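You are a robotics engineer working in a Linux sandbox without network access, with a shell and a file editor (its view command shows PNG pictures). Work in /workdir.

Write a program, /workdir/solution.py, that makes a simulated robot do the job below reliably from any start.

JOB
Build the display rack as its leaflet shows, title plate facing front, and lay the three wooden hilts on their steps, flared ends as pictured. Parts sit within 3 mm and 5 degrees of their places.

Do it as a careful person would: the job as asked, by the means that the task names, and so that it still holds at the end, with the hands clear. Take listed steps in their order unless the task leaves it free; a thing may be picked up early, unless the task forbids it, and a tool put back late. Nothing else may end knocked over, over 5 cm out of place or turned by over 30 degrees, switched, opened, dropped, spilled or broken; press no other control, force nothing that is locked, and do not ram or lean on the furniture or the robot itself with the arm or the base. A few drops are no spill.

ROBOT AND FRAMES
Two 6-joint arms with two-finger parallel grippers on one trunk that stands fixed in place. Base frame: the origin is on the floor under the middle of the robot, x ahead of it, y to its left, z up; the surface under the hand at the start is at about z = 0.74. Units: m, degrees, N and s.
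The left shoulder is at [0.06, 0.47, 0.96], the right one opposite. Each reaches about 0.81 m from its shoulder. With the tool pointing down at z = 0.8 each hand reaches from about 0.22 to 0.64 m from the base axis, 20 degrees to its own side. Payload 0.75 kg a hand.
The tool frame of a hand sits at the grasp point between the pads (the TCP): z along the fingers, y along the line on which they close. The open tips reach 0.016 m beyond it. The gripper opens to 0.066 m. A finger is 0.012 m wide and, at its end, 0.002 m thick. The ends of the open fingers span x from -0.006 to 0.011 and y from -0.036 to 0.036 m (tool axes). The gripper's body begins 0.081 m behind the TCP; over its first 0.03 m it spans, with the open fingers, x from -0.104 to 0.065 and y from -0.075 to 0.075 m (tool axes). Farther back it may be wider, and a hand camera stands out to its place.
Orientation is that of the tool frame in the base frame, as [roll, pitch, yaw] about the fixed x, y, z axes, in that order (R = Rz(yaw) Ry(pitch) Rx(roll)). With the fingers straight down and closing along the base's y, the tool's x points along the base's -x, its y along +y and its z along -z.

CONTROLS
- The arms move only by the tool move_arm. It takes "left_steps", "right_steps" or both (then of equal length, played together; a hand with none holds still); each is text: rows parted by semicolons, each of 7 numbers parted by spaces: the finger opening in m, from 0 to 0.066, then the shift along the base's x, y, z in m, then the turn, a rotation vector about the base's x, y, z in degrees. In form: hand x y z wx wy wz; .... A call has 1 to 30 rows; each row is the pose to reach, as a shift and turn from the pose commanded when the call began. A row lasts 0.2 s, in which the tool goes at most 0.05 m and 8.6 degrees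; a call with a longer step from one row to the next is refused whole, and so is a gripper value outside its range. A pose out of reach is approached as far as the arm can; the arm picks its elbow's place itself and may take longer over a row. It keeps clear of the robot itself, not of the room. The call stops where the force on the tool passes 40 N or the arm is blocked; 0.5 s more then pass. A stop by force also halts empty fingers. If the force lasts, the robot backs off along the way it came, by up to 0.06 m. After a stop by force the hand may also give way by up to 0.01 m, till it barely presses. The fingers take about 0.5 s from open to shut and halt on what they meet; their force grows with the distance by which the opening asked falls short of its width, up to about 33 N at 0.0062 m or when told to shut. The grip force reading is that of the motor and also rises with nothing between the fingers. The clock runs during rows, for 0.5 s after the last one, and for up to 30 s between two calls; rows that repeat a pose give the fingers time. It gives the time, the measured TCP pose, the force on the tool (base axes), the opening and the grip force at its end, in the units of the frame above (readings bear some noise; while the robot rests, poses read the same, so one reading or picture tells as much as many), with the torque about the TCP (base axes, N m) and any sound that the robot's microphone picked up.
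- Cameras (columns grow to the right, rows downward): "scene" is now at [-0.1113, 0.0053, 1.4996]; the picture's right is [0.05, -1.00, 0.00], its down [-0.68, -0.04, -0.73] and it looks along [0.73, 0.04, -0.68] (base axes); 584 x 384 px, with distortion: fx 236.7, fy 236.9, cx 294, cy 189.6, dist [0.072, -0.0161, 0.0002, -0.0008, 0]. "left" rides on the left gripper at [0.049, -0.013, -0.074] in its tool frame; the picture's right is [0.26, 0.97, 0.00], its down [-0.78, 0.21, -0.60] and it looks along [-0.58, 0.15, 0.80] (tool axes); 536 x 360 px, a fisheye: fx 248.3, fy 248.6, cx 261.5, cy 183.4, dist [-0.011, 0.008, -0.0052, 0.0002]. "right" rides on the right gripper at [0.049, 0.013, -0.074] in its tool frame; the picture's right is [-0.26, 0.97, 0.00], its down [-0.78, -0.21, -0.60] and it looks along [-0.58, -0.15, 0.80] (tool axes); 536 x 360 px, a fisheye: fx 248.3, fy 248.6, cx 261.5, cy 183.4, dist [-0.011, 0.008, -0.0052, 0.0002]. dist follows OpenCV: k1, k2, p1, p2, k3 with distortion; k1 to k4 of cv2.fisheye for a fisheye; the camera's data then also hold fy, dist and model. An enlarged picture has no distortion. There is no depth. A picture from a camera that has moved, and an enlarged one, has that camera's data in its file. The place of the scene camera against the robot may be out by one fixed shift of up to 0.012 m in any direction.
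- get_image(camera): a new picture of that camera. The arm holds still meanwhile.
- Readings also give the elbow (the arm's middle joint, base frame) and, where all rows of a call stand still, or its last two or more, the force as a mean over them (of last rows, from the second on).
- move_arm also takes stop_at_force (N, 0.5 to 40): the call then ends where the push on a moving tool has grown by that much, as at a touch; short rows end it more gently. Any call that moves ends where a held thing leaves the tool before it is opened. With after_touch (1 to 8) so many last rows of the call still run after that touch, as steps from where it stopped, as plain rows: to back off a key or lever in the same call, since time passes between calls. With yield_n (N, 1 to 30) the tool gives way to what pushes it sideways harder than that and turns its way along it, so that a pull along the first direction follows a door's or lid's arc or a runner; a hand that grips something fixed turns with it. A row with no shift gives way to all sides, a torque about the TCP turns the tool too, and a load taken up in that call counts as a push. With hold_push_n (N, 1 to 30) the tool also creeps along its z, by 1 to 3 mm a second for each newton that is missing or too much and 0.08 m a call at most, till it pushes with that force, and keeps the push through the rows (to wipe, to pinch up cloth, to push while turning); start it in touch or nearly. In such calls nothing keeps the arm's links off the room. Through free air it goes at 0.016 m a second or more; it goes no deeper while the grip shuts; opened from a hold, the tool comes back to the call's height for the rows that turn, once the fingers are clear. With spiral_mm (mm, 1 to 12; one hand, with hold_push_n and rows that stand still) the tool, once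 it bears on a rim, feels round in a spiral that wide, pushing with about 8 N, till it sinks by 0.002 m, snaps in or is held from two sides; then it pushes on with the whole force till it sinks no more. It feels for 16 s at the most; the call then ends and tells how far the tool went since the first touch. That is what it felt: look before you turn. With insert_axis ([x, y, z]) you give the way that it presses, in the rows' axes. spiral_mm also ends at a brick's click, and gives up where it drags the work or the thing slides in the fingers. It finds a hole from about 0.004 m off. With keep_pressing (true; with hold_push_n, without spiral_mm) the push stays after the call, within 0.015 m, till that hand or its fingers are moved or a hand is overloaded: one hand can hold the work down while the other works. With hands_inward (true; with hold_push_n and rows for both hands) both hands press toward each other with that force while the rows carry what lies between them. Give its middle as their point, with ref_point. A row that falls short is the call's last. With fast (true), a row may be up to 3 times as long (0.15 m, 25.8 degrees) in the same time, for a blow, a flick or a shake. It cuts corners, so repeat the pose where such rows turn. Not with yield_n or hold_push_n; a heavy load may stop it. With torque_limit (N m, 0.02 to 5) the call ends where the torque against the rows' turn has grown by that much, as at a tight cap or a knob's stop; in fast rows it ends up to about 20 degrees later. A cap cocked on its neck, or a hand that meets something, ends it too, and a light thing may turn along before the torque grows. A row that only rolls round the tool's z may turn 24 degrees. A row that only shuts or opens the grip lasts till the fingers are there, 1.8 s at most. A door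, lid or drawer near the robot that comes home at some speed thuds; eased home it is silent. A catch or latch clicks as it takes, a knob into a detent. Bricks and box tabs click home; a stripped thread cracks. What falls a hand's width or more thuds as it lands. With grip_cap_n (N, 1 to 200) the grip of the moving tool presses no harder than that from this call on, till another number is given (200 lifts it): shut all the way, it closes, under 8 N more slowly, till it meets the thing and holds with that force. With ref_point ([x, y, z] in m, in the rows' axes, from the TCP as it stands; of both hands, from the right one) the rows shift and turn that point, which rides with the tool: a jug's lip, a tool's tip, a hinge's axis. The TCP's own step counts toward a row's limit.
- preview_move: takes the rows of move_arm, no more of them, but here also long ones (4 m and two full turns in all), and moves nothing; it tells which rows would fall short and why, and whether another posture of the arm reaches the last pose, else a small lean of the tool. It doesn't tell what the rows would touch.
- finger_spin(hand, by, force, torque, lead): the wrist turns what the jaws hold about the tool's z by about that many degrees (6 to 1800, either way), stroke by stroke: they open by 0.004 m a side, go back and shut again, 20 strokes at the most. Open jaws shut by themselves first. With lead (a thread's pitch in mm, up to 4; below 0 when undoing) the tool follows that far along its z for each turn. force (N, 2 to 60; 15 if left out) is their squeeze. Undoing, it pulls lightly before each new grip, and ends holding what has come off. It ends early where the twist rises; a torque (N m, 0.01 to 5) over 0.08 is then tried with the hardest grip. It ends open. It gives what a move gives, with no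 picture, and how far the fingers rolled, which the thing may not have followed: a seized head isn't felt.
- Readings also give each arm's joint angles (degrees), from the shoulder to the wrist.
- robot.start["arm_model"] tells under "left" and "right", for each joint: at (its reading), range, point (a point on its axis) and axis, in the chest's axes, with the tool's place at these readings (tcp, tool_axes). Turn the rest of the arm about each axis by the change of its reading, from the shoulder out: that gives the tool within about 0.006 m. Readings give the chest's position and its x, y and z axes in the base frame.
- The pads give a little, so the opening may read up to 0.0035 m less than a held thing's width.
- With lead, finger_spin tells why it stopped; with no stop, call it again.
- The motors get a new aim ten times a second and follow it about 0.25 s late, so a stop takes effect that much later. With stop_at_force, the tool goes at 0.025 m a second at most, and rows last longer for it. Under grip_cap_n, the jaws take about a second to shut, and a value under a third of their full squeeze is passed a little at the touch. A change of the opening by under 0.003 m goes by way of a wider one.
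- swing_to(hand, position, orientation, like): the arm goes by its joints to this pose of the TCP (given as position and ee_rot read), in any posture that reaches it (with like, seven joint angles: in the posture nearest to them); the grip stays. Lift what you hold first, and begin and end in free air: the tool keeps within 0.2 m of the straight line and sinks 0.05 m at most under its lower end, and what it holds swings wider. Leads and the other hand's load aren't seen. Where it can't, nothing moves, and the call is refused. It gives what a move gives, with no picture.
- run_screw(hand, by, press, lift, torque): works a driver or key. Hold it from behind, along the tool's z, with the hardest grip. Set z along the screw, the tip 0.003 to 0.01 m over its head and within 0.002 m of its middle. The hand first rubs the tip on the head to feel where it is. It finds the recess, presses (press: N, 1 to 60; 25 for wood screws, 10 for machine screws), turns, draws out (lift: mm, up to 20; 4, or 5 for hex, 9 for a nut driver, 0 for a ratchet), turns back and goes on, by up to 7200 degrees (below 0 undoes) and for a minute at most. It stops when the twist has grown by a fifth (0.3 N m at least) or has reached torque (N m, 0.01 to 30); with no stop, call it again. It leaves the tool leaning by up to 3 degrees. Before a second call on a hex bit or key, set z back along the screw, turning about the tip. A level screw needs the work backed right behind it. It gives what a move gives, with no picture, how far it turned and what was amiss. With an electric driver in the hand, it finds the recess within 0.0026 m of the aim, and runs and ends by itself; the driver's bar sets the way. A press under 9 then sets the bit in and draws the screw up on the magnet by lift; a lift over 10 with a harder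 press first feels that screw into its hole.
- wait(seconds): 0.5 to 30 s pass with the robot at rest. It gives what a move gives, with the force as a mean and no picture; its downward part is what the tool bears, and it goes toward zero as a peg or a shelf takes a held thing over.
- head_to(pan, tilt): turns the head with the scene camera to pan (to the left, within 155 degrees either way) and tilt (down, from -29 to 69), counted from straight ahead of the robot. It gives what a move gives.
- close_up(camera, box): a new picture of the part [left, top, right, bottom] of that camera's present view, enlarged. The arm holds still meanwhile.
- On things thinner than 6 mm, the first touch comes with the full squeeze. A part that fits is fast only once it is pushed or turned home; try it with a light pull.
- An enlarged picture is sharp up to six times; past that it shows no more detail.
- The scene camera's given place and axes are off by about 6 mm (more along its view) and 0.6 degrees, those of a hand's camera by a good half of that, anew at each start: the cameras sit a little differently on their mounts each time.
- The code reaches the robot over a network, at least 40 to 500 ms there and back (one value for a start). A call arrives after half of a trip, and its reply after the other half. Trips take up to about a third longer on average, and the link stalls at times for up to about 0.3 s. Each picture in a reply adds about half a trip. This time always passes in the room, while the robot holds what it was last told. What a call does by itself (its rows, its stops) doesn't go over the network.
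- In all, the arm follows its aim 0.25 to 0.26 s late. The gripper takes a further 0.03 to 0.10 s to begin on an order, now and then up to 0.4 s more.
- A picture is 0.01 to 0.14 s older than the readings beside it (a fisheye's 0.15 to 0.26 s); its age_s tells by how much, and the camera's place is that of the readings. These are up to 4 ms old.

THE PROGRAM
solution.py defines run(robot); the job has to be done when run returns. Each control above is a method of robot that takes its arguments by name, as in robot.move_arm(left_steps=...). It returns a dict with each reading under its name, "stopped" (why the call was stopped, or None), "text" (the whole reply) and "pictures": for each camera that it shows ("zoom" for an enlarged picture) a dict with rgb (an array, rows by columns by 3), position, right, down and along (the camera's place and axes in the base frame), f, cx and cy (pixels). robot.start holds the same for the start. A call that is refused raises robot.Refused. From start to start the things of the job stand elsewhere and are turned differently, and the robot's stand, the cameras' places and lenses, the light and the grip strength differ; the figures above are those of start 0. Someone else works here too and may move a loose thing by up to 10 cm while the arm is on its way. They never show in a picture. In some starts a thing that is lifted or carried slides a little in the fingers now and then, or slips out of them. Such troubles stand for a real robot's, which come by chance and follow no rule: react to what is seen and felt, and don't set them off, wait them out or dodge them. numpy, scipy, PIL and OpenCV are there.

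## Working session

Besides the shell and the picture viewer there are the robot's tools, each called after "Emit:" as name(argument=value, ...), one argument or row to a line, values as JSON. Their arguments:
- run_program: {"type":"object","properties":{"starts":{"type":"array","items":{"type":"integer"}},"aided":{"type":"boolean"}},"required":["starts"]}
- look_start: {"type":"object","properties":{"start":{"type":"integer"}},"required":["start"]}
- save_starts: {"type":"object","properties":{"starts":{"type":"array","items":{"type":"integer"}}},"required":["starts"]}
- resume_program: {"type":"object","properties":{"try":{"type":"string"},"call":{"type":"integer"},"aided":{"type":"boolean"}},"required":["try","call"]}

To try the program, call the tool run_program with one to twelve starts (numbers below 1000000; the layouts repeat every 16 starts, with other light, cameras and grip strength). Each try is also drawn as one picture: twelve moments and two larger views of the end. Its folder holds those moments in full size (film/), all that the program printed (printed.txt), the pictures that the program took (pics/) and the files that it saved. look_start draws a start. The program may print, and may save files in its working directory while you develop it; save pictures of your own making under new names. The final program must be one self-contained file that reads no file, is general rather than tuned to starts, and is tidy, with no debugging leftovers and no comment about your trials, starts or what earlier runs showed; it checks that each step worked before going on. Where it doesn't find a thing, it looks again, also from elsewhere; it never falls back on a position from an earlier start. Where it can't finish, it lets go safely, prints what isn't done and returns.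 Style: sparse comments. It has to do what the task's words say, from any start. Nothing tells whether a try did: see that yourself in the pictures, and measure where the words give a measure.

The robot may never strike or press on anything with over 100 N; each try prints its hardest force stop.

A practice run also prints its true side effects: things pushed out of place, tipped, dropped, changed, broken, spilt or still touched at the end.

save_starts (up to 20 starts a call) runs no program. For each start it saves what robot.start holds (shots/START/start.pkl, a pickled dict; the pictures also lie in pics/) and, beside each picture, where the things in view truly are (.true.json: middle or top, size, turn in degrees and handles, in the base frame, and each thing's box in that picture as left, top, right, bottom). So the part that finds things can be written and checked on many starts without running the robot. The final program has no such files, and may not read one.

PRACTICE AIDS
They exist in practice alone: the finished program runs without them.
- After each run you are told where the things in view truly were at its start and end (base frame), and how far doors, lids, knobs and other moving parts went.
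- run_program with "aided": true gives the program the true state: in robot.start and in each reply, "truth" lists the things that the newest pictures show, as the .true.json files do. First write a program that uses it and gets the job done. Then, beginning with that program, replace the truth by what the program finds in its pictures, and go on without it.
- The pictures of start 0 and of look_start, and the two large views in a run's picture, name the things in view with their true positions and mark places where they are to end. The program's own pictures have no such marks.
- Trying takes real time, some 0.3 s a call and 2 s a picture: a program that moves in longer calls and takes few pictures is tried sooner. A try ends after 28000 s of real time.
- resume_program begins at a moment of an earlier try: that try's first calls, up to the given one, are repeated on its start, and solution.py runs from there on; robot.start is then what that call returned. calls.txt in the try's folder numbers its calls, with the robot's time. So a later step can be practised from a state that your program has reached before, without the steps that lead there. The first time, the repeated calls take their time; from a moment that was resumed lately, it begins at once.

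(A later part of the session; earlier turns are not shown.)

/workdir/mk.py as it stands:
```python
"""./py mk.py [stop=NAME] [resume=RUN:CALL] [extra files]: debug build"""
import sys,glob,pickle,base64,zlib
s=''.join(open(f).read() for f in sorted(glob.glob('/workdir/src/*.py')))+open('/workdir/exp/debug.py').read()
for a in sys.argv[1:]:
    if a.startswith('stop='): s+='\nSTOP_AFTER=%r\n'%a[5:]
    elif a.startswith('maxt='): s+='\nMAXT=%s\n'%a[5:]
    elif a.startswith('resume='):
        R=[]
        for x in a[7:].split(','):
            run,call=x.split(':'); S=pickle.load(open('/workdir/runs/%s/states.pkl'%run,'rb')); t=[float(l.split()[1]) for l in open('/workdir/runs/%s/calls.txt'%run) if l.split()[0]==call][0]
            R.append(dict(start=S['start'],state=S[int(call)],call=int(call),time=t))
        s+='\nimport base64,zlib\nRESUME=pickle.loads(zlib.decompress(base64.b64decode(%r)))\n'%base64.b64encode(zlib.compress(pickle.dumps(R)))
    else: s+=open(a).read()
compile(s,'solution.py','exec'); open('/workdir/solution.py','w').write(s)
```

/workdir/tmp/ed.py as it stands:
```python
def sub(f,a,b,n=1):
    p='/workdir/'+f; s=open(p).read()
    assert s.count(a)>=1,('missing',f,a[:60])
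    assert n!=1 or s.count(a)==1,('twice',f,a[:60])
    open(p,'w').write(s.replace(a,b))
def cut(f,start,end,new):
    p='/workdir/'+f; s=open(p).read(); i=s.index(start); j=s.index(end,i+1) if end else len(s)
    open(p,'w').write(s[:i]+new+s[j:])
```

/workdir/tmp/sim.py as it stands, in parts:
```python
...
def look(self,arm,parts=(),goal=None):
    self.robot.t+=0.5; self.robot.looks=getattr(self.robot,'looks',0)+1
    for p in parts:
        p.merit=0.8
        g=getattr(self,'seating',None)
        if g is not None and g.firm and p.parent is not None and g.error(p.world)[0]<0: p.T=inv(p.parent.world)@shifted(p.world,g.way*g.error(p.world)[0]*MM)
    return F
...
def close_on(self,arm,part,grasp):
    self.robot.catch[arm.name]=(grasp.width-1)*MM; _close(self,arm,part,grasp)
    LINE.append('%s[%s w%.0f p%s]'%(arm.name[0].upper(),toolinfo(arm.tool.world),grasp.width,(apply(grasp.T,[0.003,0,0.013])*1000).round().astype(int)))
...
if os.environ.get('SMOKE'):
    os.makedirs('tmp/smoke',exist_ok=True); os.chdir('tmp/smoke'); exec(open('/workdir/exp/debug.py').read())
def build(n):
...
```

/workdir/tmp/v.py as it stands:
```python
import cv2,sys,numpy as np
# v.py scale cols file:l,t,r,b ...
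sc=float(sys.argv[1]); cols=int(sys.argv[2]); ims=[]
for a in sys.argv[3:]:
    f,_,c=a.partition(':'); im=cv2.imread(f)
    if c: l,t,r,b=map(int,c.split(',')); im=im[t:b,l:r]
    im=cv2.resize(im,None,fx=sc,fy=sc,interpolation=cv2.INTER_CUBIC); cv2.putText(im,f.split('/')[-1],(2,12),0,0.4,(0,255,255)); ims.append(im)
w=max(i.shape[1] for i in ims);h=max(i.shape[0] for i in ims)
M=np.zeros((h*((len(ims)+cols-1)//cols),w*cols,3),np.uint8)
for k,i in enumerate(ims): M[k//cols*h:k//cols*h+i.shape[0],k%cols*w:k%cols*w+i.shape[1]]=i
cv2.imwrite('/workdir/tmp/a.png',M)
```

```bash
cd /workdir && sed -i "s/self.robot.t+=0.5; self.robot.looks=getattr(self.robot,'looks',0)+1/r=getattr(self.robot,'r',self.robot); r.t+=0.5; r.looks+=1/; s/    self.robot.catch\[arm.name\]/    getattr(self.robot,'r',self.robot).catch[arm.name]/" tmp/sim.py && SMOKE=1 timeout 550 ./py tmp/sim.py 0 2>&1 | cut -c1-200 | tail -30; grep -v look tmp/smoke/trace.txt | sed -n 20,66p | cut -c1-170
```

```text
== layout 0
right upright     7.4s  33 L[tilt 30 az    0 camz -0.4 w19 p[ 8  0 37]] -> tilt 30 az   -0 camz -0.4 bend 0.65 wrist 1.05 room 30.0
left upright      4.3s  32 L[tilt 15 az    0 camz -0.6 w19 p[ 8  0 37]] -> tilt 15 az   -0 camz -0.6 bend 1.19 wrist 0.90 room 30.0
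rail              9.2s  84 R[tilt 30 az   58 camz -0.4 w24 p[28  0  0]] -> tilt 28 az   90 camz -0.4 bend 0.71 wrist 1.04 room 10.3 R[tilt 28 az   90 camz -0.4 w24 p[-104    0    0]] -> tilt 30 az   9
right peg        14.5s  93 L[tilt 45 az   72 camz -1.0 w15 p[ 0  1 52]] R[tilt 71 az   29 camz -0.3 w11 p[ 0 -1 36]] -> tilt 60 az   90 camz -0.9 bend 1.06 wrist 0.90 room 5.5
left peg          8.1s  46 L[tilt 45 az   92 camz -1.0 w11 p[ 0  1 36]] -> tilt 45 az  -90 camz -1.0 bend 1.28 wrist 0.93 room 5.1
right saddle 3    8.7s  42 L[tilt  1 az  -92 camz -0.8 w16 p[-14   0   7]] -> tilt 30 az    0 camz -1.0 bend 0.43 wrist 1.22 room 3.1
right saddle 2    6.3s  32 L[tilt 45 az   20 camz -1.0 w16 p[-1  0  5]] -> tilt 45 az   -0 camz -1.0 bend 0.91 wrist 0.94 room 3.1
right saddle 1    5.8s  33 L[tilt 48 az   -7 camz -1.0 w16 p[1 0 5]] -> tilt 45 az   -0 camz -1.0 bend 1.06 wrist 0.92 room 3.0
left saddle 3     5.0s  41 L[tilt 15 az -121 camz -0.9 w42 p[ 0  0 10]] -> tilt 15 az  -89 camz -0.9 bend 0.86 wrist 1.21 room 5.6
left saddle 2     5.5s  39 L[tilt 15 az   92 camz -0.9 w16 p[0 0 5]] -> tilt 15 az    0 camz -0.9 bend 1.23 wrist 0.93 room 3.0
left saddle 1     6.6s  32 L[tilt 30 az    5 camz -1.0 w16 p[-14   0   7]] -> tilt 30 az   -0 camz -1.0 bend 1.63 wrist 0.64 room 3.3
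title plate       7.1s  39 L[tilt  0 az   99 camz -0.8 w3 p[ 0  0 20]] -> tilt  0 az   15 camz -0.8 bend 1.11 wrist 1.08 room 9.5
cream hilt        5.9s  41 R[tilt 30 az   90 camz -1.0 w33 p[ 5  0 -6]] -> tilt 33 az   66 camz -0.9 bend 1.01 wrist 0.57 room 12.6
red hilt          6.7s  33 R[tilt 30 az   90 camz -1.0 w33 p[ 5  0 -6]] -> tilt 33 az   66 camz -0.9 bend 0.74 wrist 0.76 room 12.6
brown hilt        8.0s  34 R[tilt 45 az   90 camz -1.0 w33 p[ 4  0 -7]] -> tilt 47 az   75 camz -0.9 bend 0.65 wrist 0.73 room 8.9
sim 663.1000000000004 calls <function Wrap.__getattr__.<locals>.f at 0x7fad6e393d80> looks <function Wrap.__getattr__.<locals>.f at 0x7fad6e22a0c0>
   PUSH 42 h -4.5->-4.5 aim [0. 0. 0.] plan [ 0. -0.  0.] err [-0.  0.  0.] rot [ 0.  -0.1 -0. ] F [0. 0. 0.]
   home 44 True [ 0.1   0.22 -0.    0.07 -0.19 -0.14] w 18.0
   result [ 0.1   0.22 -0.    0.07 -0.19 -0.14] merit 0.80
===== rail 47
-- state 47 rail t=75
 close_on 50 right rail tilt 30 az   58 camz -0.4 at [28.  0.  0.] w 24 centre [ 150.5 -365.     7. ]
   closed 54 width 23.0 off [-0.45  0.25  0.   -0.01 -0.    0.05]
-- state 56 rail t=97
 set_in 56 rail right tilt 28 az   90 camz -0.4 [ 37.  54.  52.  26.  59. -64.]
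   inch 62 h 4.5->4.5 aim [ 0.8  0.  -0. ] plan [-0.  0.  0.] err [-0.  0.  0.] rot [-0. -0.  0.] F [0. 0. 0.]
   inch 63 h 2.0->2.0 aim [ 0.2  0.  -0. ] plan [-0.  0.  0.] err [-0. -0. -0.] rot [-0. -0.  0.] F [0. 0. 0.]
   PUSH 64 h -4.0->-4.0 aim [-0.  0. -0.] plan [-0.  0.  0.] err [ 0. -0. -0.] rot [-0. -0.  0.] F [0. 0. 0.]
   PUSH 65 h -6.5->-6.5 aim [ 0.  0. -0.] plan [-0.  0.  0.] err [ 0. -0. -0.] rot [-0. -0.  0.] F [0. 0. 0.]
   PUSH 66 h -9.0->-9.0 aim [ 0.  0. -0.] plan [-0.  0.  0.] err [ 0. -0. -0.] rot [-0. -0.  0.] F [0. 0. 0.]
   PUSH 67 h -12.0->-12.0 aim [ 0.  0. -0.] plan [-0.  0.  0.] err [ 0. -0. -0.] rot [-0. -0.  0.] F [0. 0. 0.]
   slide 68 h 118.5->118.5 aim [0. 0. 0.] plan [-0.  0.  0.] err [ 0. -0. -0.] rot [-0. -0.  0.] F [0. 0. 0.]
   slide 69 h 106.5->106.5 aim [0. 0. 0.] plan [-0.  0.  0.] err [ 0. -0. -0.] rot [-0. -0.  0.] F [0. 0. 0.]
   slide 70 h 94.5->94.5 aim [0. 0. 0.] plan [-0.  0.  0.] err [ 0. -0. -0.] rot [-0. -0.  0.] F [0. 0. 0.]
   slide 71 h 82.5->82.5 aim [0. 0. 0.] plan [-0.  0.  0.] err [ 0. -0. -0.] rot [-0. -0.  0.] F [0. 0. 0.]
   slide 72 h 70.5->70.5 aim [ 0. -0. -0.] plan [-0.  0.  0.] err [ 0. -0. -0.] rot [-0. -0.  0.] F [0. 0. 0.]
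   slide 73 h 58.5->58.5 aim [ 0. -0. -0.] plan [-0.  0.  0.] err [ 0. -0. -0.] rot [-0. -0.  0.] F [0. 0. 0.]
   slide 74 h 46.5->46.5 aim [ 0. -0. -0.] plan [-0.  0.  0.] err [ 0. -0. -0.] rot [-0. -0.  0.] F [0. 0. 0.]
   slide 75 h 34.5->34.5 aim [ 0. -0. -0.] plan [-0.  0.  0.] err [-0. -0. -0.] rot [-0. -0.  0.] F [0. 0. 0.]
   slide 76 h 22.5->22.5 aim [ 0. -0. -0.] plan [0. 0. 0.] err [-0. -0. -0.] rot [-0. -0.  0.] F [0. 0. 0.]
   slide 77 h 15.5->15.5 aim [-0. -0. -0.] plan [0. 0. 0.] err [-0. -0. -0.] rot [-0. -0.  0.] F [0. 0. 0.]
   home 77 True [-0.02 -0.5   0.01 -0.01 -0.01  0.05] w 23.0
   result [-0.02 -0.5   0.01 -0.01 -0.01  0.05] merit 0.80
-- state 80 rail t=129
 close_on 82 right rail tilt 28 az   90 camz -0.4 at [-104.    0.    0.] w 24 centre [ 59.4 -68.5  65.1]
   closed 86 width 23.0 off [-0.45  0.25  0.   -0.01 -0.01  0.05]
-- state 86 rail t=138
 set_in 86 rail right tilt 30 az   90 camz -0.4 [ 35.  52.  56.  29.  57. -68.]
   inch 89 h 4.5->4.5 aim [-0.6 -0.  -0. ] plan [-0. -0.  0.] err [ 0.  0. -0.] rot [-0. -0.  0.] F [0. 0. 0.]
   inch 90 h 2.0->2.0 aim [-0.6 -0.  -0. ] plan [-0. -0.  0.] err [ 0.  0. -0.] rot [-0. -0.  0.] F [0. 0. 0.]
   PUSH 91 h -4.0->-4.0 aim [-0.6 -0.  -0. ] plan [-0. -0.  0.] err [ 0.  0. -0.] rot [-0. -0.  0.] F [0. 0. 0.]
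   PUSH 92 h -6.5->-6.5 aim [-0.6 -0.  -0. ] plan [-0. -0.  0.] err [ 0.  0. -0.] rot [-0. -0.  0.] F [0. 0. 0.]
   PUSH 93 h -9.0->-9.0 aim [-0.6 -0.  -0. ] plan [-0. -0.  0.] err [ 0.  0. -0.] rot [-0. -0.  0.] F [0. 0. 0.]
   PUSH 94 h -12.0->-12.0 aim [-0.6 -0.  -0. ] plan [-0. -0.  0.] err [ 0.  0. -0.] rot [-0. -0.  0.] F [0. 0. 0.]
   slide 95 h 194.3->194.3 aim [-0.2 -0.  -0. ] plan [-0. -0.  0.] err [ 0.  0. -0.] rot [-0. -0.  0.] F [0. 0. 0.]
   slide 96 h 182.3->182.3 aim [-0.1 -0.  -0. ] plan [-0. -0.  0.] err [ 0.  0. -0.] rot [-0. -0.  0.] F [0. 0. 0.]
   slide 97 h 170.3->170.3 aim [-0. -0. -0.] plan [-0. -0.  0.] err [-0. -0. -0.] rot [-0. -0.  0.] F [0. 0. 0.]
   slide 98 h 163.3->163.3 aim [-0. -0. -0.] plan [ 0. -0.  0.] err [-0.  0. -0.] rot [-0. -0.  0.] F [0. 0. 0.]
   slide 99 h 162.7->162.8 aim [-0. -0. -0.] plan [0. 0. 0.] err [0. 0. 0.] rot [-0. -0.  0.] F [0. 0. 0.]
   home 99 True [-0.09 -0.   -0.02 -0.01 -0.01  0.05] w 23.0
   result [-0.09 -0.   -0.02 -0.01 -0.01  0.05] merit 0.80
===== right peg 102
-- state 102 right peg t=159
```

```bash
cd /workdir && ./py mk.py maxt=1
```

```text
(no output)
```

Emit:
run_program(
  starts=[48,34,22,29],
)

```text
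start 48: the program ran to its end; ended at 130 s after 42 calls; force stops 0; side effects: rack upright0 is still touched; picture: runs/021_start48/film.png
truly, at the start (base frame, m): stepped upright middle [0.513, 0.275, 0.805], turned -90.0 degrees; stepped upright middle [0.513, 0.345, 0.805], turned -90.0 degrees; oak tie rail middle [0.606, -0.305, 0.759], turned -122.0 degrees; locking peg middle [0.337, 0.307, 0.782], turned -108.0 degrees; locking peg middle [0.39, 0.445, 0.782], turned -73.0 degrees; hilt saddle middle [0.284, 0.264, 0.768], turned 83.0 degrees; hilt saddle middle [0.292, 0.161, 0.767], turned -70.0 degrees; hilt saddle middle [0.45, 0.516, 0.754], turned 179.0 degrees; hilt saddle middle [0.649, 0.289, 0.767], turned -85.0 degrees; hilt saddle middle [0.569, 0.472, 0.767], turned 2.0 degrees; hilt saddle middle [0.5, 0.473, 0.767], turned 59.0 degrees; brass title plate middle [0.303, 0.06, 0.767], turned -90.0 degrees; cream wooden hilt middle [0.408, -0.25, 0.774], turned -90.0 degrees; red wooden hilt middle [0.483, -0.25, 0.774], turned -90.0 degrees; brown wooden hilt middle [0.333, -0.25, 0.774], turned -90.0 degrees; walnut plinth middle [0.456, 0.06, 0.761], turned -90.0 degrees
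truly, at the end (base frame, m): stepped upright middle [0.467, -0.009, 0.858], turned -90.0 degrees; stepped upright middle [0.513, 0.345, 0.805], turned -90.0 degrees; oak tie rail middle [0.606, -0.305, 0.759], turned -122.0 degrees; locking peg middle [0.337, 0.307, 0.782], turned -108.0 degrees; locking peg middle [0.39, 0.445, 0.782], turned -73.0 degrees; hilt saddle middle [0.284, 0.264, 0.768], turned 83.0 degrees; hilt saddle middle [0.292, 0.161, 0.767], turned -70.0 degrees; hilt saddle middle [0.649, 0.289, 0.767], turned -85.0 degrees; hilt saddle middle [0.5, 0.473, 0.767], turned 59.0 degrees; brass title plate middle [0.303, 0.06, 0.767], turned -90.0 degrees; cream wooden hilt middle [0.408, -0.25, 0.774], turned -90.0 degrees; red wooden hilt middle [0.483, -0.25, 0.774], turned -90.0 degrees; brown wooden hilt middle [0.333, -0.25, 0.774], turned -90.0 degrees; walnut plinth middle [0.456, 0.06, 0.761], turned -90.0 degrees; display rack project board middle [0.538, 0.05, 0.756], turned -90.0 degrees; display rack leaflet middle [0.7, 0.05, 0.885], turned -90.0 degrees
                                                               ~^^^^^^^^^^^^^^^^^
  File "solution.py", line 2229, in look
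    say(s); cv2.imwrite('o_%04d.jpg'%n,np.hstack([np.pad(overlay(v,[m for m in fit.marks if m.view is v]),((0,384-v.size[1]),(0,0),(0,0))) for v in V]),[1,88])
                                                  ~~~~~~^^^^^^^^^^^^^^^^^^^^^^^^^^^^^^^^^^^^^^^^^^^^^^^^^^^^^^^^^^^^^^^^^^^^^^^^^^^^^^^^^^
    pad_width = _as_pairs(pad_width, array.ndim, as_index=True)
    raise ValueError("index can't contain negative values")
ValueError: index can't contain negative values

R upR: 
calls 42 sim 129 real 271 cpu 63

start 34: the program ran to its end; ended at 178 s after 60 calls; force stops 0; side effects: rack upright0 is still touched; picture: runs/021_start34/film.png
truly, at the start (base frame, m): stepped upright middle [0.463, 0.125, 0.805], turned -90.0 degrees; stepped upright middle [0.463, 0.195, 0.805], turned -90.0 degrees; oak tie rail middle [0.518, -0.395, 0.769], turned -90.0 degrees; locking peg middle [0.238, 0.316, 0.782], turned -163.0 degrees; locking peg middle [0.459, 0.236, 0.782], turned -32.0 degrees; hilt saddle middle [0.413, 0.325, 0.767], turned 94.0 degrees; hilt saddle middle [0.235, 0.196, 0.767], turned -179.0 degrees; hilt saddle middle [0.577, 0.317, 0.767], turned -135.0 degrees; hilt saddle middle [0.282, 0.066, 0.76], turned 97.0 degrees; hilt saddle middle [0.601, 0.164, 0.767], turned -86.0 degrees; hilt saddle middle [0.332, 0.296, 0.767], turned 96.0 degrees; brass title plate middle [0.253, -0.09, 0.767], turned -90.0 degrees; cream wooden hilt middle [0.358, -0.4, 0.774], turned -90.0 degrees; red wooden hilt middle [0.433, -0.4, 0.774], turned -90.0 degrees; brown wooden hilt middle [0.283, -0.4, 0.774], turned -90.0 degrees; walnut plinth middle [0.405, -0.09, 0.761], turned -90.0 degrees
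truly, at the end (base frame, m): stepped upright middle [0.418, -0.16, 0.858], turned -90.0 degrees; stepped upright middle [0.463, 0.195, 0.805], turned -90.0 degrees; oak tie rail middle [0.518, -0.395, 0.769], turned -90.0 degrees; locking peg middle [0.238, 0.316, 0.782], turned -163.0 degrees; locking peg middle [0.459, 0.236, 0.782], turned -33.0 degrees; hilt saddle middle [0.413, 0.325, 0.767], turned 94.0 degrees; hilt saddle middle [0.235, 0.196, 0.767], turned -179.0 degrees; hilt saddle middle [0.577, 0.317, 0.767], turned -135.0 degrees; hilt saddle middle [0.282, 0.066, 0.76], turned 97.0 degrees; hilt saddle middle [0.601, 0.164, 0.767], turned -86.0 degrees; hilt saddle middle [0.332, 0.296, 0.767], turned 95.0 degrees; brass title plate middle [0.253, -0.09, 0.767], turned -90.0 degrees; cream wooden hilt middle [0.358, -0.4, 0.774], turned -90.0 degrees; red wooden hilt middle [0.433, -0.4, 0.774], turned -90.0 degrees; brown wooden hilt middle [0.283, -0.4, 0.774], turned -90.0 degrees; walnut plinth middle [0.406, -0.09, 0.761], turned -90.0 degrees
                                                               ~^^^^^^^^^^^^^^^^^
  File "solution.py", line 2229, in look
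    say(s); cv2.imwrite('o_%04d.jpg'%n,np.hstack([np.pad(overlay(v,[m for m in fit.marks if m.view is v]),((0,384-v.size[1]),(0,0),(0,0))) for v in V]),[1,88])
                                                  ~~~~~~^^^^^^^^^^^^^^^^^^^^^^^^^^^^^^^^^^^^^^^^^^^^^^^^^^^^^^^^^^^^^^^^^^^^^^^^^^^^^^^^^^
    pad_width = _as_pairs(pad_width, array.ndim, as_index=True)
    raise ValueError("index can't contain negative values")
ValueError: index can't contain negative values

R upR: H
calls 60 sim 177 real 358 cpu 61

start 22: the program ran to its end; ended at 146 s after 43 calls; force stops 0; side effects: rack upright0 is still touched; picture: runs/021_start22/film.png
truly, at the start (base frame, m): stepped upright middle [0.463, 0.275, 0.805], turned -90.0 degrees; stepped upright middle [0.463, 0.345, 0.805], turned -90.0 degrees; oak tie rail middle [0.518, -0.245, 0.769], turned -90.0 degrees; locking peg middle [0.575, 0.372, 0.782], turned -151.0 degrees; locking peg middle [0.481, 0.442, 0.782], turned 106.0 degrees; hilt saddle middle [0.244, 0.439, 0.767], turned -88.0 degrees; hilt saddle middle [0.418, 0.379, 0.767], turned 82.0 degrees; hilt saddle middle [0.329, 0.464, 0.767], turned 147.0 degrees; hilt saddle middle [0.445, 0.471, 0.767], turned 0.0 degrees; hilt saddle middle [0.271, 0.219, 0.767], turned -143.0 degrees; hilt saddle middle [0.232, 0.285, 0.768], turned 88.0 degrees; brass title plate middle [0.253, 0.06, 0.767], turned -90.0 degrees; cream wooden hilt middle [0.358, -0.25, 0.774], turned -90.0 degrees; red wooden hilt middle [0.433, -0.25, 0.774], turned -90.0 degrees; brown wooden hilt middle [0.283, -0.25, 0.774], turned -90.0 degrees; walnut plinth middle [0.405, 0.06, 0.761], turned -90.0 degrees
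truly, at the end (base frame, m): stepped upright middle [0.42, -0.01, 0.854], turned -90.0 degrees; stepped upright middle [0.463, 0.345, 0.805], turned -90.0 degrees; oak tie rail middle [0.518, -0.245, 0.769], turned -90.0 degrees; hilt saddle middle [0.244, 0.439, 0.767], turned -88.0 degrees; hilt saddle middle [0.329, 0.464, 0.767], turned 147.0 degrees; hilt saddle middle [0.271, 0.219, 0.767], turned -143.0 degrees; hilt saddle middle [0.232, 0.285, 0.768], turned 88.0 degrees; brass title plate middle [0.253, 0.06, 0.767], turned -90.0 degrees; cream wooden hilt middle [0.358, -0.25, 0.774], turned -90.0 degrees; red wooden hilt middle [0.433, -0.25, 0.774], turned -90.0 degrees; brown wooden hilt middle [0.283, -0.25, 0.774], turned -90.0 degrees; walnut plinth middle [0.406, 0.06, 0.761], turned -90.0 degrees; display rack project board middle [0.488, 0.05, 0.756], turned -90.0 degrees; display rack leaflet middle [0.65, 0.05, 0.885], turned -90.0 degrees
                                                               ~^^^^^^^^^^^^^^^^^
  File "solution.py", line 2229, in look
    say(s); cv2.imwrite('o_%04d.jpg'%n,np.hstack([np.pad(overlay(v,[m for m in fit.marks if m.view is v]),((0,384-v.size[1]),(0,0),(0,0))) for v in V]),[1,88])
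                                                  ~~~~~~^^^^^^^^^^^^^^^^^^^^^^^^^^^^^^^^^^^^^^^^^^^^^^^^^^^^^^^^^^^^^^^^^^^^^^^^^^^^^^^^^^
    pad_width = _as_pairs(pad_width, array.ndim, as_index=True)
    raise ValueError("index can't contain negative values")
ValueError: index can't contain negative values

R upR: 
calls 43 sim 145 real 286 cpu 55

start 29: the program ran to its end; ended at 130 s after 43 calls; force stops 0; side effects: rack upright0 is still touched; picture: runs/021_start29/film.png
truly, at the start (base frame, m): stepped upright middle [0.513, 0.225, 0.805], turned -90.0 degrees; stepped upright middle [0.513, 0.295, 0.805], turned -90.0 degrees; oak tie rail middle [0.649, -0.274, 0.759], turned 3.0 degrees; locking peg middle [0.524, 0.412, 0.782], turned -177.0 degrees; locking peg middle [0.371, 0.436, 0.77], turned 19.0 degrees; hilt saddle middle [0.326, 0.416, 0.767], turned 152.0 degrees; hilt saddle middle [0.261, 0.418, 0.755], turned 171.0 degrees; hilt saddle middle [0.477, 0.338, 0.767], turned 71.0 degrees; hilt saddle middle [0.377, 0.319, 0.767], turned -94.0 degrees; hilt saddle middle [0.474, 0.445, 0.756], turned -38.0 degrees; hilt saddle middle [0.639, 0.347, 0.767], turned -10.0 degrees; brass title plate middle [0.303, 0.01, 0.767], turned -90.0 degrees; cream wooden hilt middle [0.408, -0.3, 0.774], turned -90.0 degrees; red wooden hilt middle [0.483, -0.3, 0.774], turned -90.0 degrees; brown wooden hilt middle [0.333, -0.3, 0.774], turned -90.0 degrees; walnut plinth middle [0.455, 0.01, 0.761], turned -90.0 degrees
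truly, at the end (base frame, m): stepped upright middle [0.471, -0.061, 0.858], turned -90.0 degrees; stepped upright middle [0.513, 0.295, 0.805], turned -90.0 degrees; oak tie rail middle [0.649, -0.274, 0.759], turned 3.0 degrees; locking peg middle [0.524, 0.412, 0.782], turned -177.0 degrees; hilt saddle middle [0.261, 0.418, 0.755], turned 171.0 degrees; hilt saddle middle [0.639, 0.347, 0.767], turned -10.0 degrees; brass title plate middle [0.303, 0.01, 0.767], turned -90.0 degrees; cream wooden hilt middle [0.408, -0.3, 0.774], turned -90.0 degrees; red wooden hilt middle [0.483, -0.3, 0.774], turned -90.0 degrees; brown wooden hilt middle [0.333, -0.3, 0.774], turned -90.0 degrees; walnut plinth middle [0.456, 0.01, 0.761], turned -90.0 degrees; display rack project board middle [0.538, 0.0, 0.756], turned -90.0 degrees; display rack leaflet middle [0.7, 0.0, 0.885], turned -90.0 degrees
                                                               ~^^^^^^^^^^^^^^^^^
  File "solution.py", line 2229, in look
    say(s); cv2.imwrite('o_%04d.jpg'%n,np.hstack([np.pad(overlay(v,[m for m in fit.marks if m.view is v]),((0,384-v.size[1]),(0,0),(0,0))) for v in V]),[1,88])
                                                  ~~~~~~^^^^^^^^^^^^^^^^^^^^^^^^^^^^^^^^^^^^^^^^^^^^^^^^^^^^^^^^^^^^^^^^^^^^^^^^^^^^^^^^^^
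    pad_width = _as_pairs(pad_width, array.ndim, as_index=True)
    raise ValueError("index can't contain negative values")
ValueError: index can't contain negative values

R upR: 
calls 43 sim 130 real 277 cpu 66
```

```bash
cd /workdir && cat > tmp/e.py <<'E'
from ed import *
sub('exp/debug.py',"((0,384-v.size[1]),(0,0),(0,0))","((0,max(w.size[1] for w in V)-v.size[1]),(0,0),(0,0))")
E
./py tmp/e.py; ls runs/021_start48/pics | tail -6; cat runs/021_start48/pics/*zoom.json | tail -c 900; tail -32 runs/021_start48/trace.txt | grep -v File | head -12 | cut -c1-220;  grep look runs/021_start*/trace.txt | grep host | cut -c1-250; rm -f tmp/a.png; ./py tmp/v.py 0.9 2 $(for r in 48 34 22 29; do ls runs/021_start$r/pics/*zoom.png | tail -1; done)
```

```text
049_left.json
049_left.png
052_zoom.json
052_zoom.png
053_left.json
053_left.png
wn": [-0.7319, -0.0003, -0.6814], "along": [0.6814, 0.0003, -0.7319], "f": 1005.5, "cx": 367.8, "cy": 123.5, "age_s": 0.052}{"position": [-0.1153, -0.0, 1.4931], "right": [0.0004, -1.0, 0.0], "down": [-0.7319, -0.0003, -0.6814], "along": [0.6814, 0.0003, -0.7319], "f": 1016.4, "cx": 368.6, "cy": 21.4, "age_s": 0.039}{"position": [-0.1153, -0.0, 1.4931], "right": [0.0004, -1.0, 0.0], "down": [-0.7319, -0.0003, -0.6814], "along": [0.6814, 0.0003, -0.7319], "f": 1005.5, "cx": -61.1, "cy": 123.5, "age_s": 0.037}{"position": [-0.1153, -0.0, 1.4931], "right": [0.0004, -1.0, 0.0], "down": [-0.7319, -0.0003, -0.6814], "along": [0.6814, 0.0003, -0.7319], "f": 1020.1, "cx": -66.0, "cy": 20.8, "age_s": 0.034}{"position": [-0.1152, -0.0, 1.4931], "right": [0.0004, -1.0, 0.0], "down": [-0.732, -0.0003, -0.6814], "along": [0.6814, 0.0003, -0.732], "f": 1506.0, "cx": 275.4, "cy": 102.5, "age_s": 0.051}    old=getattr(cls,f.__name__); setattr(cls,f.__name__,lambda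 self,*a,**k:f(old,self,*a,**k))
                                                                           ~^^^^^^^^^^^^^^^^^
    STATES[self.robot.n]=dict(snapshot(self),time=self.robot.t); pickle.dump(STATES,open('states.pkl','wb')); say('-- state',self.robot.n,goal.name,'t=%.0f'%self.robot.t); old(self,goal)
                                                                                                                                                                            ~~~^^^^^^^^^^^
    self.set_in(arm, goal)
    ~~~~~~~~~~~^^^^^^^^^^^
    old=getattr(cls,f.__name__); setattr(cls,f.__name__,lambda self,*a,**k:f(old,self,*a,**k))
                                                                           ~^^^^^^^^^^^^^^^^^
    old(self,arm,goal); say('   result',diff(goal.world,part.world),'merit %.2f'%part.merit)
    ~~~^^^^^^^^^^^^^^^
    self.look_at_held(arm, goal)
    ~~~~~~~~~~~~~~~~~^^^^^^^^^^^
runs/021_start22/trace.txt:  look 43 l q0.73/721 0.86/395 cam [ 0.7 -0.4 -0. ] | upright m0.77 0.76/264 0.94/15 [-0.1 -0.  -1.4  0.5  2.7  0.2] | host 0.86/238 [-0.3  0.3 -0. ] roll -0.0
runs/021_start29/trace.txt:  look 43 l q0.72/641 0.83/593 cam [0.3 2.8 0.9] | upright m0.74 0.73/267 0.98/11 [ 0.1  0.3  0.1  0.4 -0.   0.2] | host 0.85/235 [-0.4  0.2 -0. ] roll 0.0
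runs/021_start34/trace.txt:  look 60 r q0.68/613 0.86/715 cam [ 0.9 -0.2 -1.1] | upright m0.79 0.71/271 0.92/203 [-0.  -0.1  0.1 -0.6 -0.2 -0.4] | host 0.85/421 [-0.1  0.1 -0. ] roll 0.0
runs/021_start48/trace.txt:  look 42 l q0.77/607 0.84/436 cam [ 0.5 -0.2 -1.3] | upright m0.84 0.82/209 0.91/65 [ 0.1  0.   0.1  0.1 -0.4  0. ] | host 0.85/319 [-0.3  0.2 -0. ] roll -0.0
```

View /workdir/tmp/a.png

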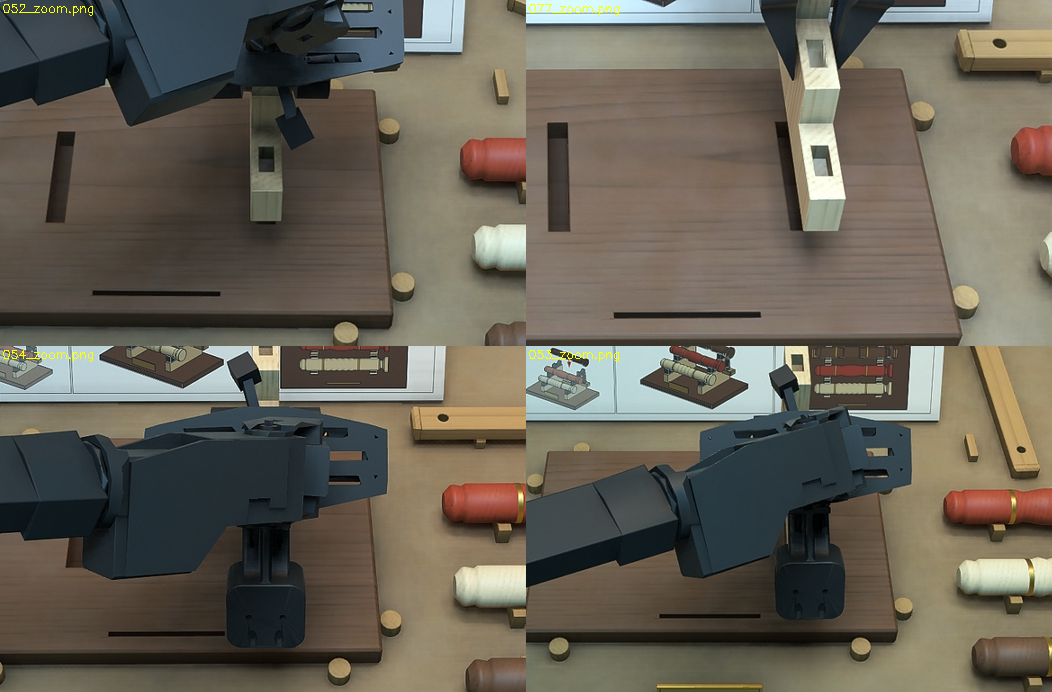

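```bash
cd /workdir && ./py mk.py maxt=1
```

```text
(no output)
```

Emit:
run_program(
  starts=[48,34,22,29],
)

```text
start 48: the program ran to its end; ended at 330 s after 196 calls; force stops 0; side effects: rack rail is still touched; rack upright0 does not stay where it was left; rack upright1 does not stay where it was left; rack rail does not stay where it was left; picture: runs/022_start48/film.png
truly, at the start (base frame, m): stepped upright middle [0.513, 0.275, 0.805], turned -90.0 degrees; stepped upright middle [0.513, 0.345, 0.805], turned -90.0 degrees; oak tie rail middle [0.606, -0.305, 0.759], turned -122.0 degrees; locking peg middle [0.337, 0.307, 0.782], turned -108.0 degrees; locking peg middle [0.39, 0.445, 0.782], turned -73.0 degrees; hilt saddle middle [0.284, 0.264, 0.768], turned 83.0 degrees; hilt saddle middle [0.292, 0.161, 0.767], turned -70.0 degrees; hilt saddle middle [0.45, 0.516, 0.754], turned 179.0 degrees; hilt saddle middle [0.649, 0.289, 0.767], turned -85.0 degrees; hilt saddle middle [0.569, 0.472, 0.767], turned 2.0 degrees; hilt saddle middle [0.5, 0.473, 0.767], turned 59.0 degrees; brass title plate middle [0.303, 0.06, 0.767], turned -90.0 degrees; cream wooden hilt middle [0.408, -0.25, 0.774], turned -90.0 degrees; red wooden hilt middle [0.483, -0.25, 0.774], turned -90.0 degrees; brown wooden hilt middle [0.333, -0.25, 0.774], turned -90.0 degrees; walnut plinth middle [0.456, 0.06, 0.761], turned -90.0 degrees
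truly, at the end (base frame, m): stepped upright middle [0.459, -0.029, 0.837], turned -85.0 degrees; stepped upright middle [0.44, 0.092, 0.898], turned -80.0 degrees; oak tie rail middle [0.495, 0.033, 0.883], turned -81.0 degrees; locking peg middle [0.337, 0.307, 0.782], turned -108.0 degrees; locking peg middle [0.39, 0.445, 0.782], turned -73.0 degrees; hilt saddle middle [0.284, 0.264, 0.768], turned 83.0 degrees; hilt saddle middle [0.292, 0.161, 0.767], turned -70.0 degrees; hilt saddle middle [0.45, 0.516, 0.754], turned 179.0 degrees; hilt saddle middle [0.649, 0.289, 0.767], turned -85.0 degrees; hilt saddle middle [0.569, 0.472, 0.767], turned 2.0 degrees; hilt saddle middle [0.5, 0.473, 0.767], turned 59.0 degrees; brass title plate middle [0.303, 0.06, 0.767], turned -90.0 degrees; cream wooden hilt middle [0.408, -0.25, 0.774], turned -90.0 degrees; red wooden hilt middle [0.483, -0.25, 0.774], turned -90.0 degrees; brown wooden hilt middle [0.333, -0.25, 0.774], turned -90.0 degrees; walnut plinth middle [0.445, 0.057, 0.81], turned -86.0 degrees
rail: the left arm was stopped: stopped in row 12 (left hand): the arm was blocked; the commanded pose is now the measured one
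rail: the left arm was stopped: stopped in row 6 (left hand): the arm was blocked; the commanded pose is now the measured one
R upR: 1/1 | L upR: 1/1 | rail: s 1/1 1/1 H T H T
calls 196 sim 330 real 620 cpu 106

start 34: the program ran to its end; ended at 387 s after 213 calls; force stops 2, the hardest at 40 N; side effects: rack rail is still touched; rack upright0 is still touched; picture: runs/022_start34/film.png
truly, at the start (base frame, m): stepped upright middle [0.463, 0.125, 0.805], turned -90.0 degrees; stepped upright middle [0.463, 0.195, 0.805], turned -90.0 degrees; oak tie rail middle [0.518, -0.395, 0.769], turned -90.0 degrees; locking peg middle [0.238, 0.316, 0.782], turned -163.0 degrees; locking peg middle [0.459, 0.236, 0.782], turned -32.0 degrees; hilt saddle middle [0.413, 0.325, 0.767], turned 94.0 degrees; hilt saddle middle [0.235, 0.196, 0.767], turned -179.0 degrees; hilt saddle middle [0.577, 0.317, 0.767], turned -135.0 degrees; hilt saddle middle [0.282, 0.066, 0.76], turned 97.0 degrees; hilt saddle middle [0.601, 0.164, 0.767], turned -86.0 degrees; hilt saddle middle [0.332, 0.296, 0.767], turned 96.0 degrees; brass title plate middle [0.253, -0.09, 0.767], turned -90.0 degrees; cream wooden hilt middle [0.358, -0.4, 0.774], turned -90.0 degrees; red wooden hilt middle [0.433, -0.4, 0.774], turned -90.0 degrees; brown wooden hilt middle [0.283, -0.4, 0.774], turned -90.0 degrees; walnut plinth middle [0.405, -0.09, 0.761], turned -90.0 degrees
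truly, at the end (base frame, m): stepped upright middle [0.423, -0.152, 0.816], turned -90.0 degrees; stepped upright middle [0.419, -0.019, 0.808], turned -90.0 degrees; oak tie rail middle [0.472, -0.227, 0.829], turned 91.0 degrees; locking peg middle [0.238, 0.316, 0.782], turned -163.0 degrees; locking peg middle [0.459, 0.236, 0.782], turned -32.0 degrees; hilt saddle middle [0.413, 0.325, 0.767], turned 94.0 degrees; hilt saddle middle [0.235, 0.196, 0.767], turned -179.0 degrees; hilt saddle middle [0.577, 0.317, 0.767], turned -135.0 degrees; hilt saddle middle [0.283, 0.066, 0.76], turned 97.0 degrees; hilt saddle middle [0.601, 0.164, 0.767], turned -86.0 degrees; hilt saddle middle [0.332, 0.296, 0.767], turned 96.0 degrees; brass title plate middle [0.253, -0.09, 0.767], turned -90.0 degrees; cream wooden hilt middle [0.358, -0.4, 0.774], turned -90.0 degrees; red wooden hilt middle [0.433, -0.4, 0.774], turned -90.0 degrees; brown wooden hilt middle [0.283, -0.4, 0.774], turned -90.0 degrees; display rack project board middle [0.488, -0.1, 0.756], turned -90.0 degrees
rail: the right arm was stopped: stopped in row 2 (right hand): the force on the tool passed its limit at 40 N (the readings are from after the stop); the commanded pose is now the measured one
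rail: the right arm was stopped: stopped in row 2 (right hand): the force on the tool passed its limit at 40 N (the readings are from after the stop); the commanded pose is now the measured one
R upR: H s s 3/3 | L upR: 1/1 | rail: T T
calls 213 sim 387 real 693 cpu 100

start 22: the program ran to its end; ended at 702 s after 350 calls; force stops 0; side effects: rack rail is still touched; rack upright1 is still touched; picture: runs/022_start22/film.png
truly, at the start (base frame, m): stepped upright middle [0.463, 0.275, 0.805], turned -90.0 degrees; stepped upright middle [0.463, 0.345, 0.805], turned -90.0 degrees; oak tie rail middle [0.518, -0.245, 0.769], turned -90.0 degrees; locking peg middle [0.575, 0.372, 0.782], turned -151.0 degrees; locking peg middle [0.481, 0.442, 0.782], turned 106.0 degrees; hilt saddle middle [0.244, 0.439, 0.767], turned -88.0 degrees; hilt saddle middle [0.418, 0.379, 0.767], turned 82.0 degrees; hilt saddle middle [0.329, 0.464, 0.767], turned 147.0 degrees; hilt saddle middle [0.445, 0.471, 0.767], turned 0.0 degrees; hilt saddle middle [0.271, 0.219, 0.767], turned -143.0 degrees; hilt saddle middle [0.232, 0.285, 0.768], turned 88.0 degrees; brass title plate middle [0.253, 0.06, 0.767], turned -90.0 degrees; cream wooden hilt middle [0.358, -0.25, 0.774], turned -90.0 degrees; red wooden hilt middle [0.433, -0.25, 0.774], turned -90.0 degrees; brown wooden hilt middle [0.283, -0.25, 0.774], turned -90.0 degrees; walnut plinth middle [0.405, 0.06, 0.761], turned -90.0 degrees
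truly, at the end (base frame, m): stepped upright middle [0.414, -0.004, 0.829], turned 89.0 degrees; stepped upright middle [0.417, 0.135, 0.809], turned -90.0 degrees; oak tie rail middle [0.461, -0.001, 0.823], turned 89.0 degrees; locking peg middle [0.575, 0.372, 0.782], turned -151.0 degrees; locking peg middle [0.481, 0.442, 0.782], turned 106.0 degrees; hilt saddle middle [0.244, 0.439, 0.767], turned -87.0 degrees; hilt saddle middle [0.418, 0.379, 0.767], turned 82.0 degrees; hilt saddle middle [0.329, 0.464, 0.767], turned 147.0 degrees; hilt saddle middle [0.445, 0.471, 0.767], turned 0.0 degrees; hilt saddle middle [0.271, 0.219, 0.767], turned -143.0 degrees; hilt saddle middle [0.231, 0.285, 0.768], turned 88.0 degrees; brass title plate middle [0.253, 0.06, 0.767], turned -90.0 degrees; cream wooden hilt middle [0.358, -0.25, 0.774], turned -90.0 degrees; red wooden hilt middle [0.433, -0.25, 0.774], turned -90.0 degrees; brown wooden hilt middle [0.283, -0.25, 0.774], turned -90.0 degrees; display rack project board middle [0.488, 0.05, 0.756], turned -90.0 degrees
rail: the rail doesn't go in
rail: the rail doesn't go in
R upR: s 2/2 | L upR: 1/1 | rail: moved s s 1/1 s s s s s T H 1/1 T
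calls 350 sim 702 real 1527 cpu 170

start 29: the program ran to its end; ended at 322 s after 198 calls; force stops 2, the hardest at 40 N; side effects: rack rail is still touched; picture: runs/022_start29/film.png
truly, at the start (base frame, m): stepped upright middle [0.513, 0.225, 0.805], turned -90.0 degrees; stepped upright middle [0.513, 0.295, 0.805], turned -90.0 degrees; oak tie rail middle [0.649, -0.274, 0.759], turned 3.0 degrees; locking peg middle [0.524, 0.412, 0.782], turned -177.0 degrees; locking peg middle [0.371, 0.436, 0.77], turned 19.0 degrees; hilt saddle middle [0.326, 0.416, 0.767], turned 152.0 degrees; hilt saddle middle [0.261, 0.418, 0.755], turned 171.0 degrees; hilt saddle middle [0.477, 0.338, 0.767], turned 71.0 degrees; hilt saddle middle [0.377, 0.319, 0.767], turned -94.0 degrees; hilt saddle middle [0.474, 0.445, 0.756], turned -38.0 degrees; hilt saddle middle [0.639, 0.347, 0.767], turned -10.0 degrees; brass title plate middle [0.303, 0.01, 0.767], turned -90.0 degrees; cream wooden hilt middle [0.408, -0.3, 0.774], turned -90.0 degrees; red wooden hilt middle [0.483, -0.3, 0.774], turned -90.0 degrees; brown wooden hilt middle [0.333, -0.3, 0.774], turned -90.0 degrees; walnut plinth middle [0.455, 0.01, 0.761], turned -90.0 degrees
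truly, at the end (base frame, m): stepped upright middle [0.479, -0.055, 0.815], turned -89.0 degrees; stepped upright middle [0.474, 0.088, 0.812], turned -90.0 degrees; oak tie rail middle [0.525, -0.024, 0.82], turned 92.0 degrees; locking peg middle [0.528, 0.417, 0.782], turned -177.0 degrees; locking peg middle [0.372, 0.438, 0.77], turned 20.0 degrees; hilt saddle middle [0.33, 0.42, 0.767], turned 153.0 degrees; hilt saddle middle [0.261, 0.418, 0.755], turned 171.0 degrees; hilt saddle middle [0.481, 0.343, 0.767], turned 71.0 degrees; hilt saddle middle [0.381, 0.323, 0.767], turned -94.0 degrees; hilt saddle middle [0.474, 0.446, 0.756], turned -37.0 degrees; hilt saddle middle [0.643, 0.352, 0.767], turned -10.0 degrees; brass title plate middle [0.309, 0.014, 0.767], turned -90.0 degrees; cream wooden hilt middle [0.415, -0.296, 0.774], turned -90.0 degrees; red wooden hilt middle [0.49, -0.295, 0.774], turned -90.0 degrees; brown wooden hilt middle [0.34, -0.296, 0.774], turned -90.0 degrees; display rack project board middle [0.544, 0.005, 0.756], turned -90.0 degrees
rail: the right arm was stopped: stopped in row 2 (right hand): the force on the tool passed its limit at 40 N (the readings are from after the stop); the commanded pose is now the measured one
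rail: the right arm was stopped: stopped in row 2 (right hand): the force on the tool passed its limit at 40 N (the readings are from after the stop); the commanded pose is now the measured one
R upR: 1/1 | L upR: 1/1 | rail: s 1/1 s s T T
calls 198 sim 322 real 618 cpu 104
```

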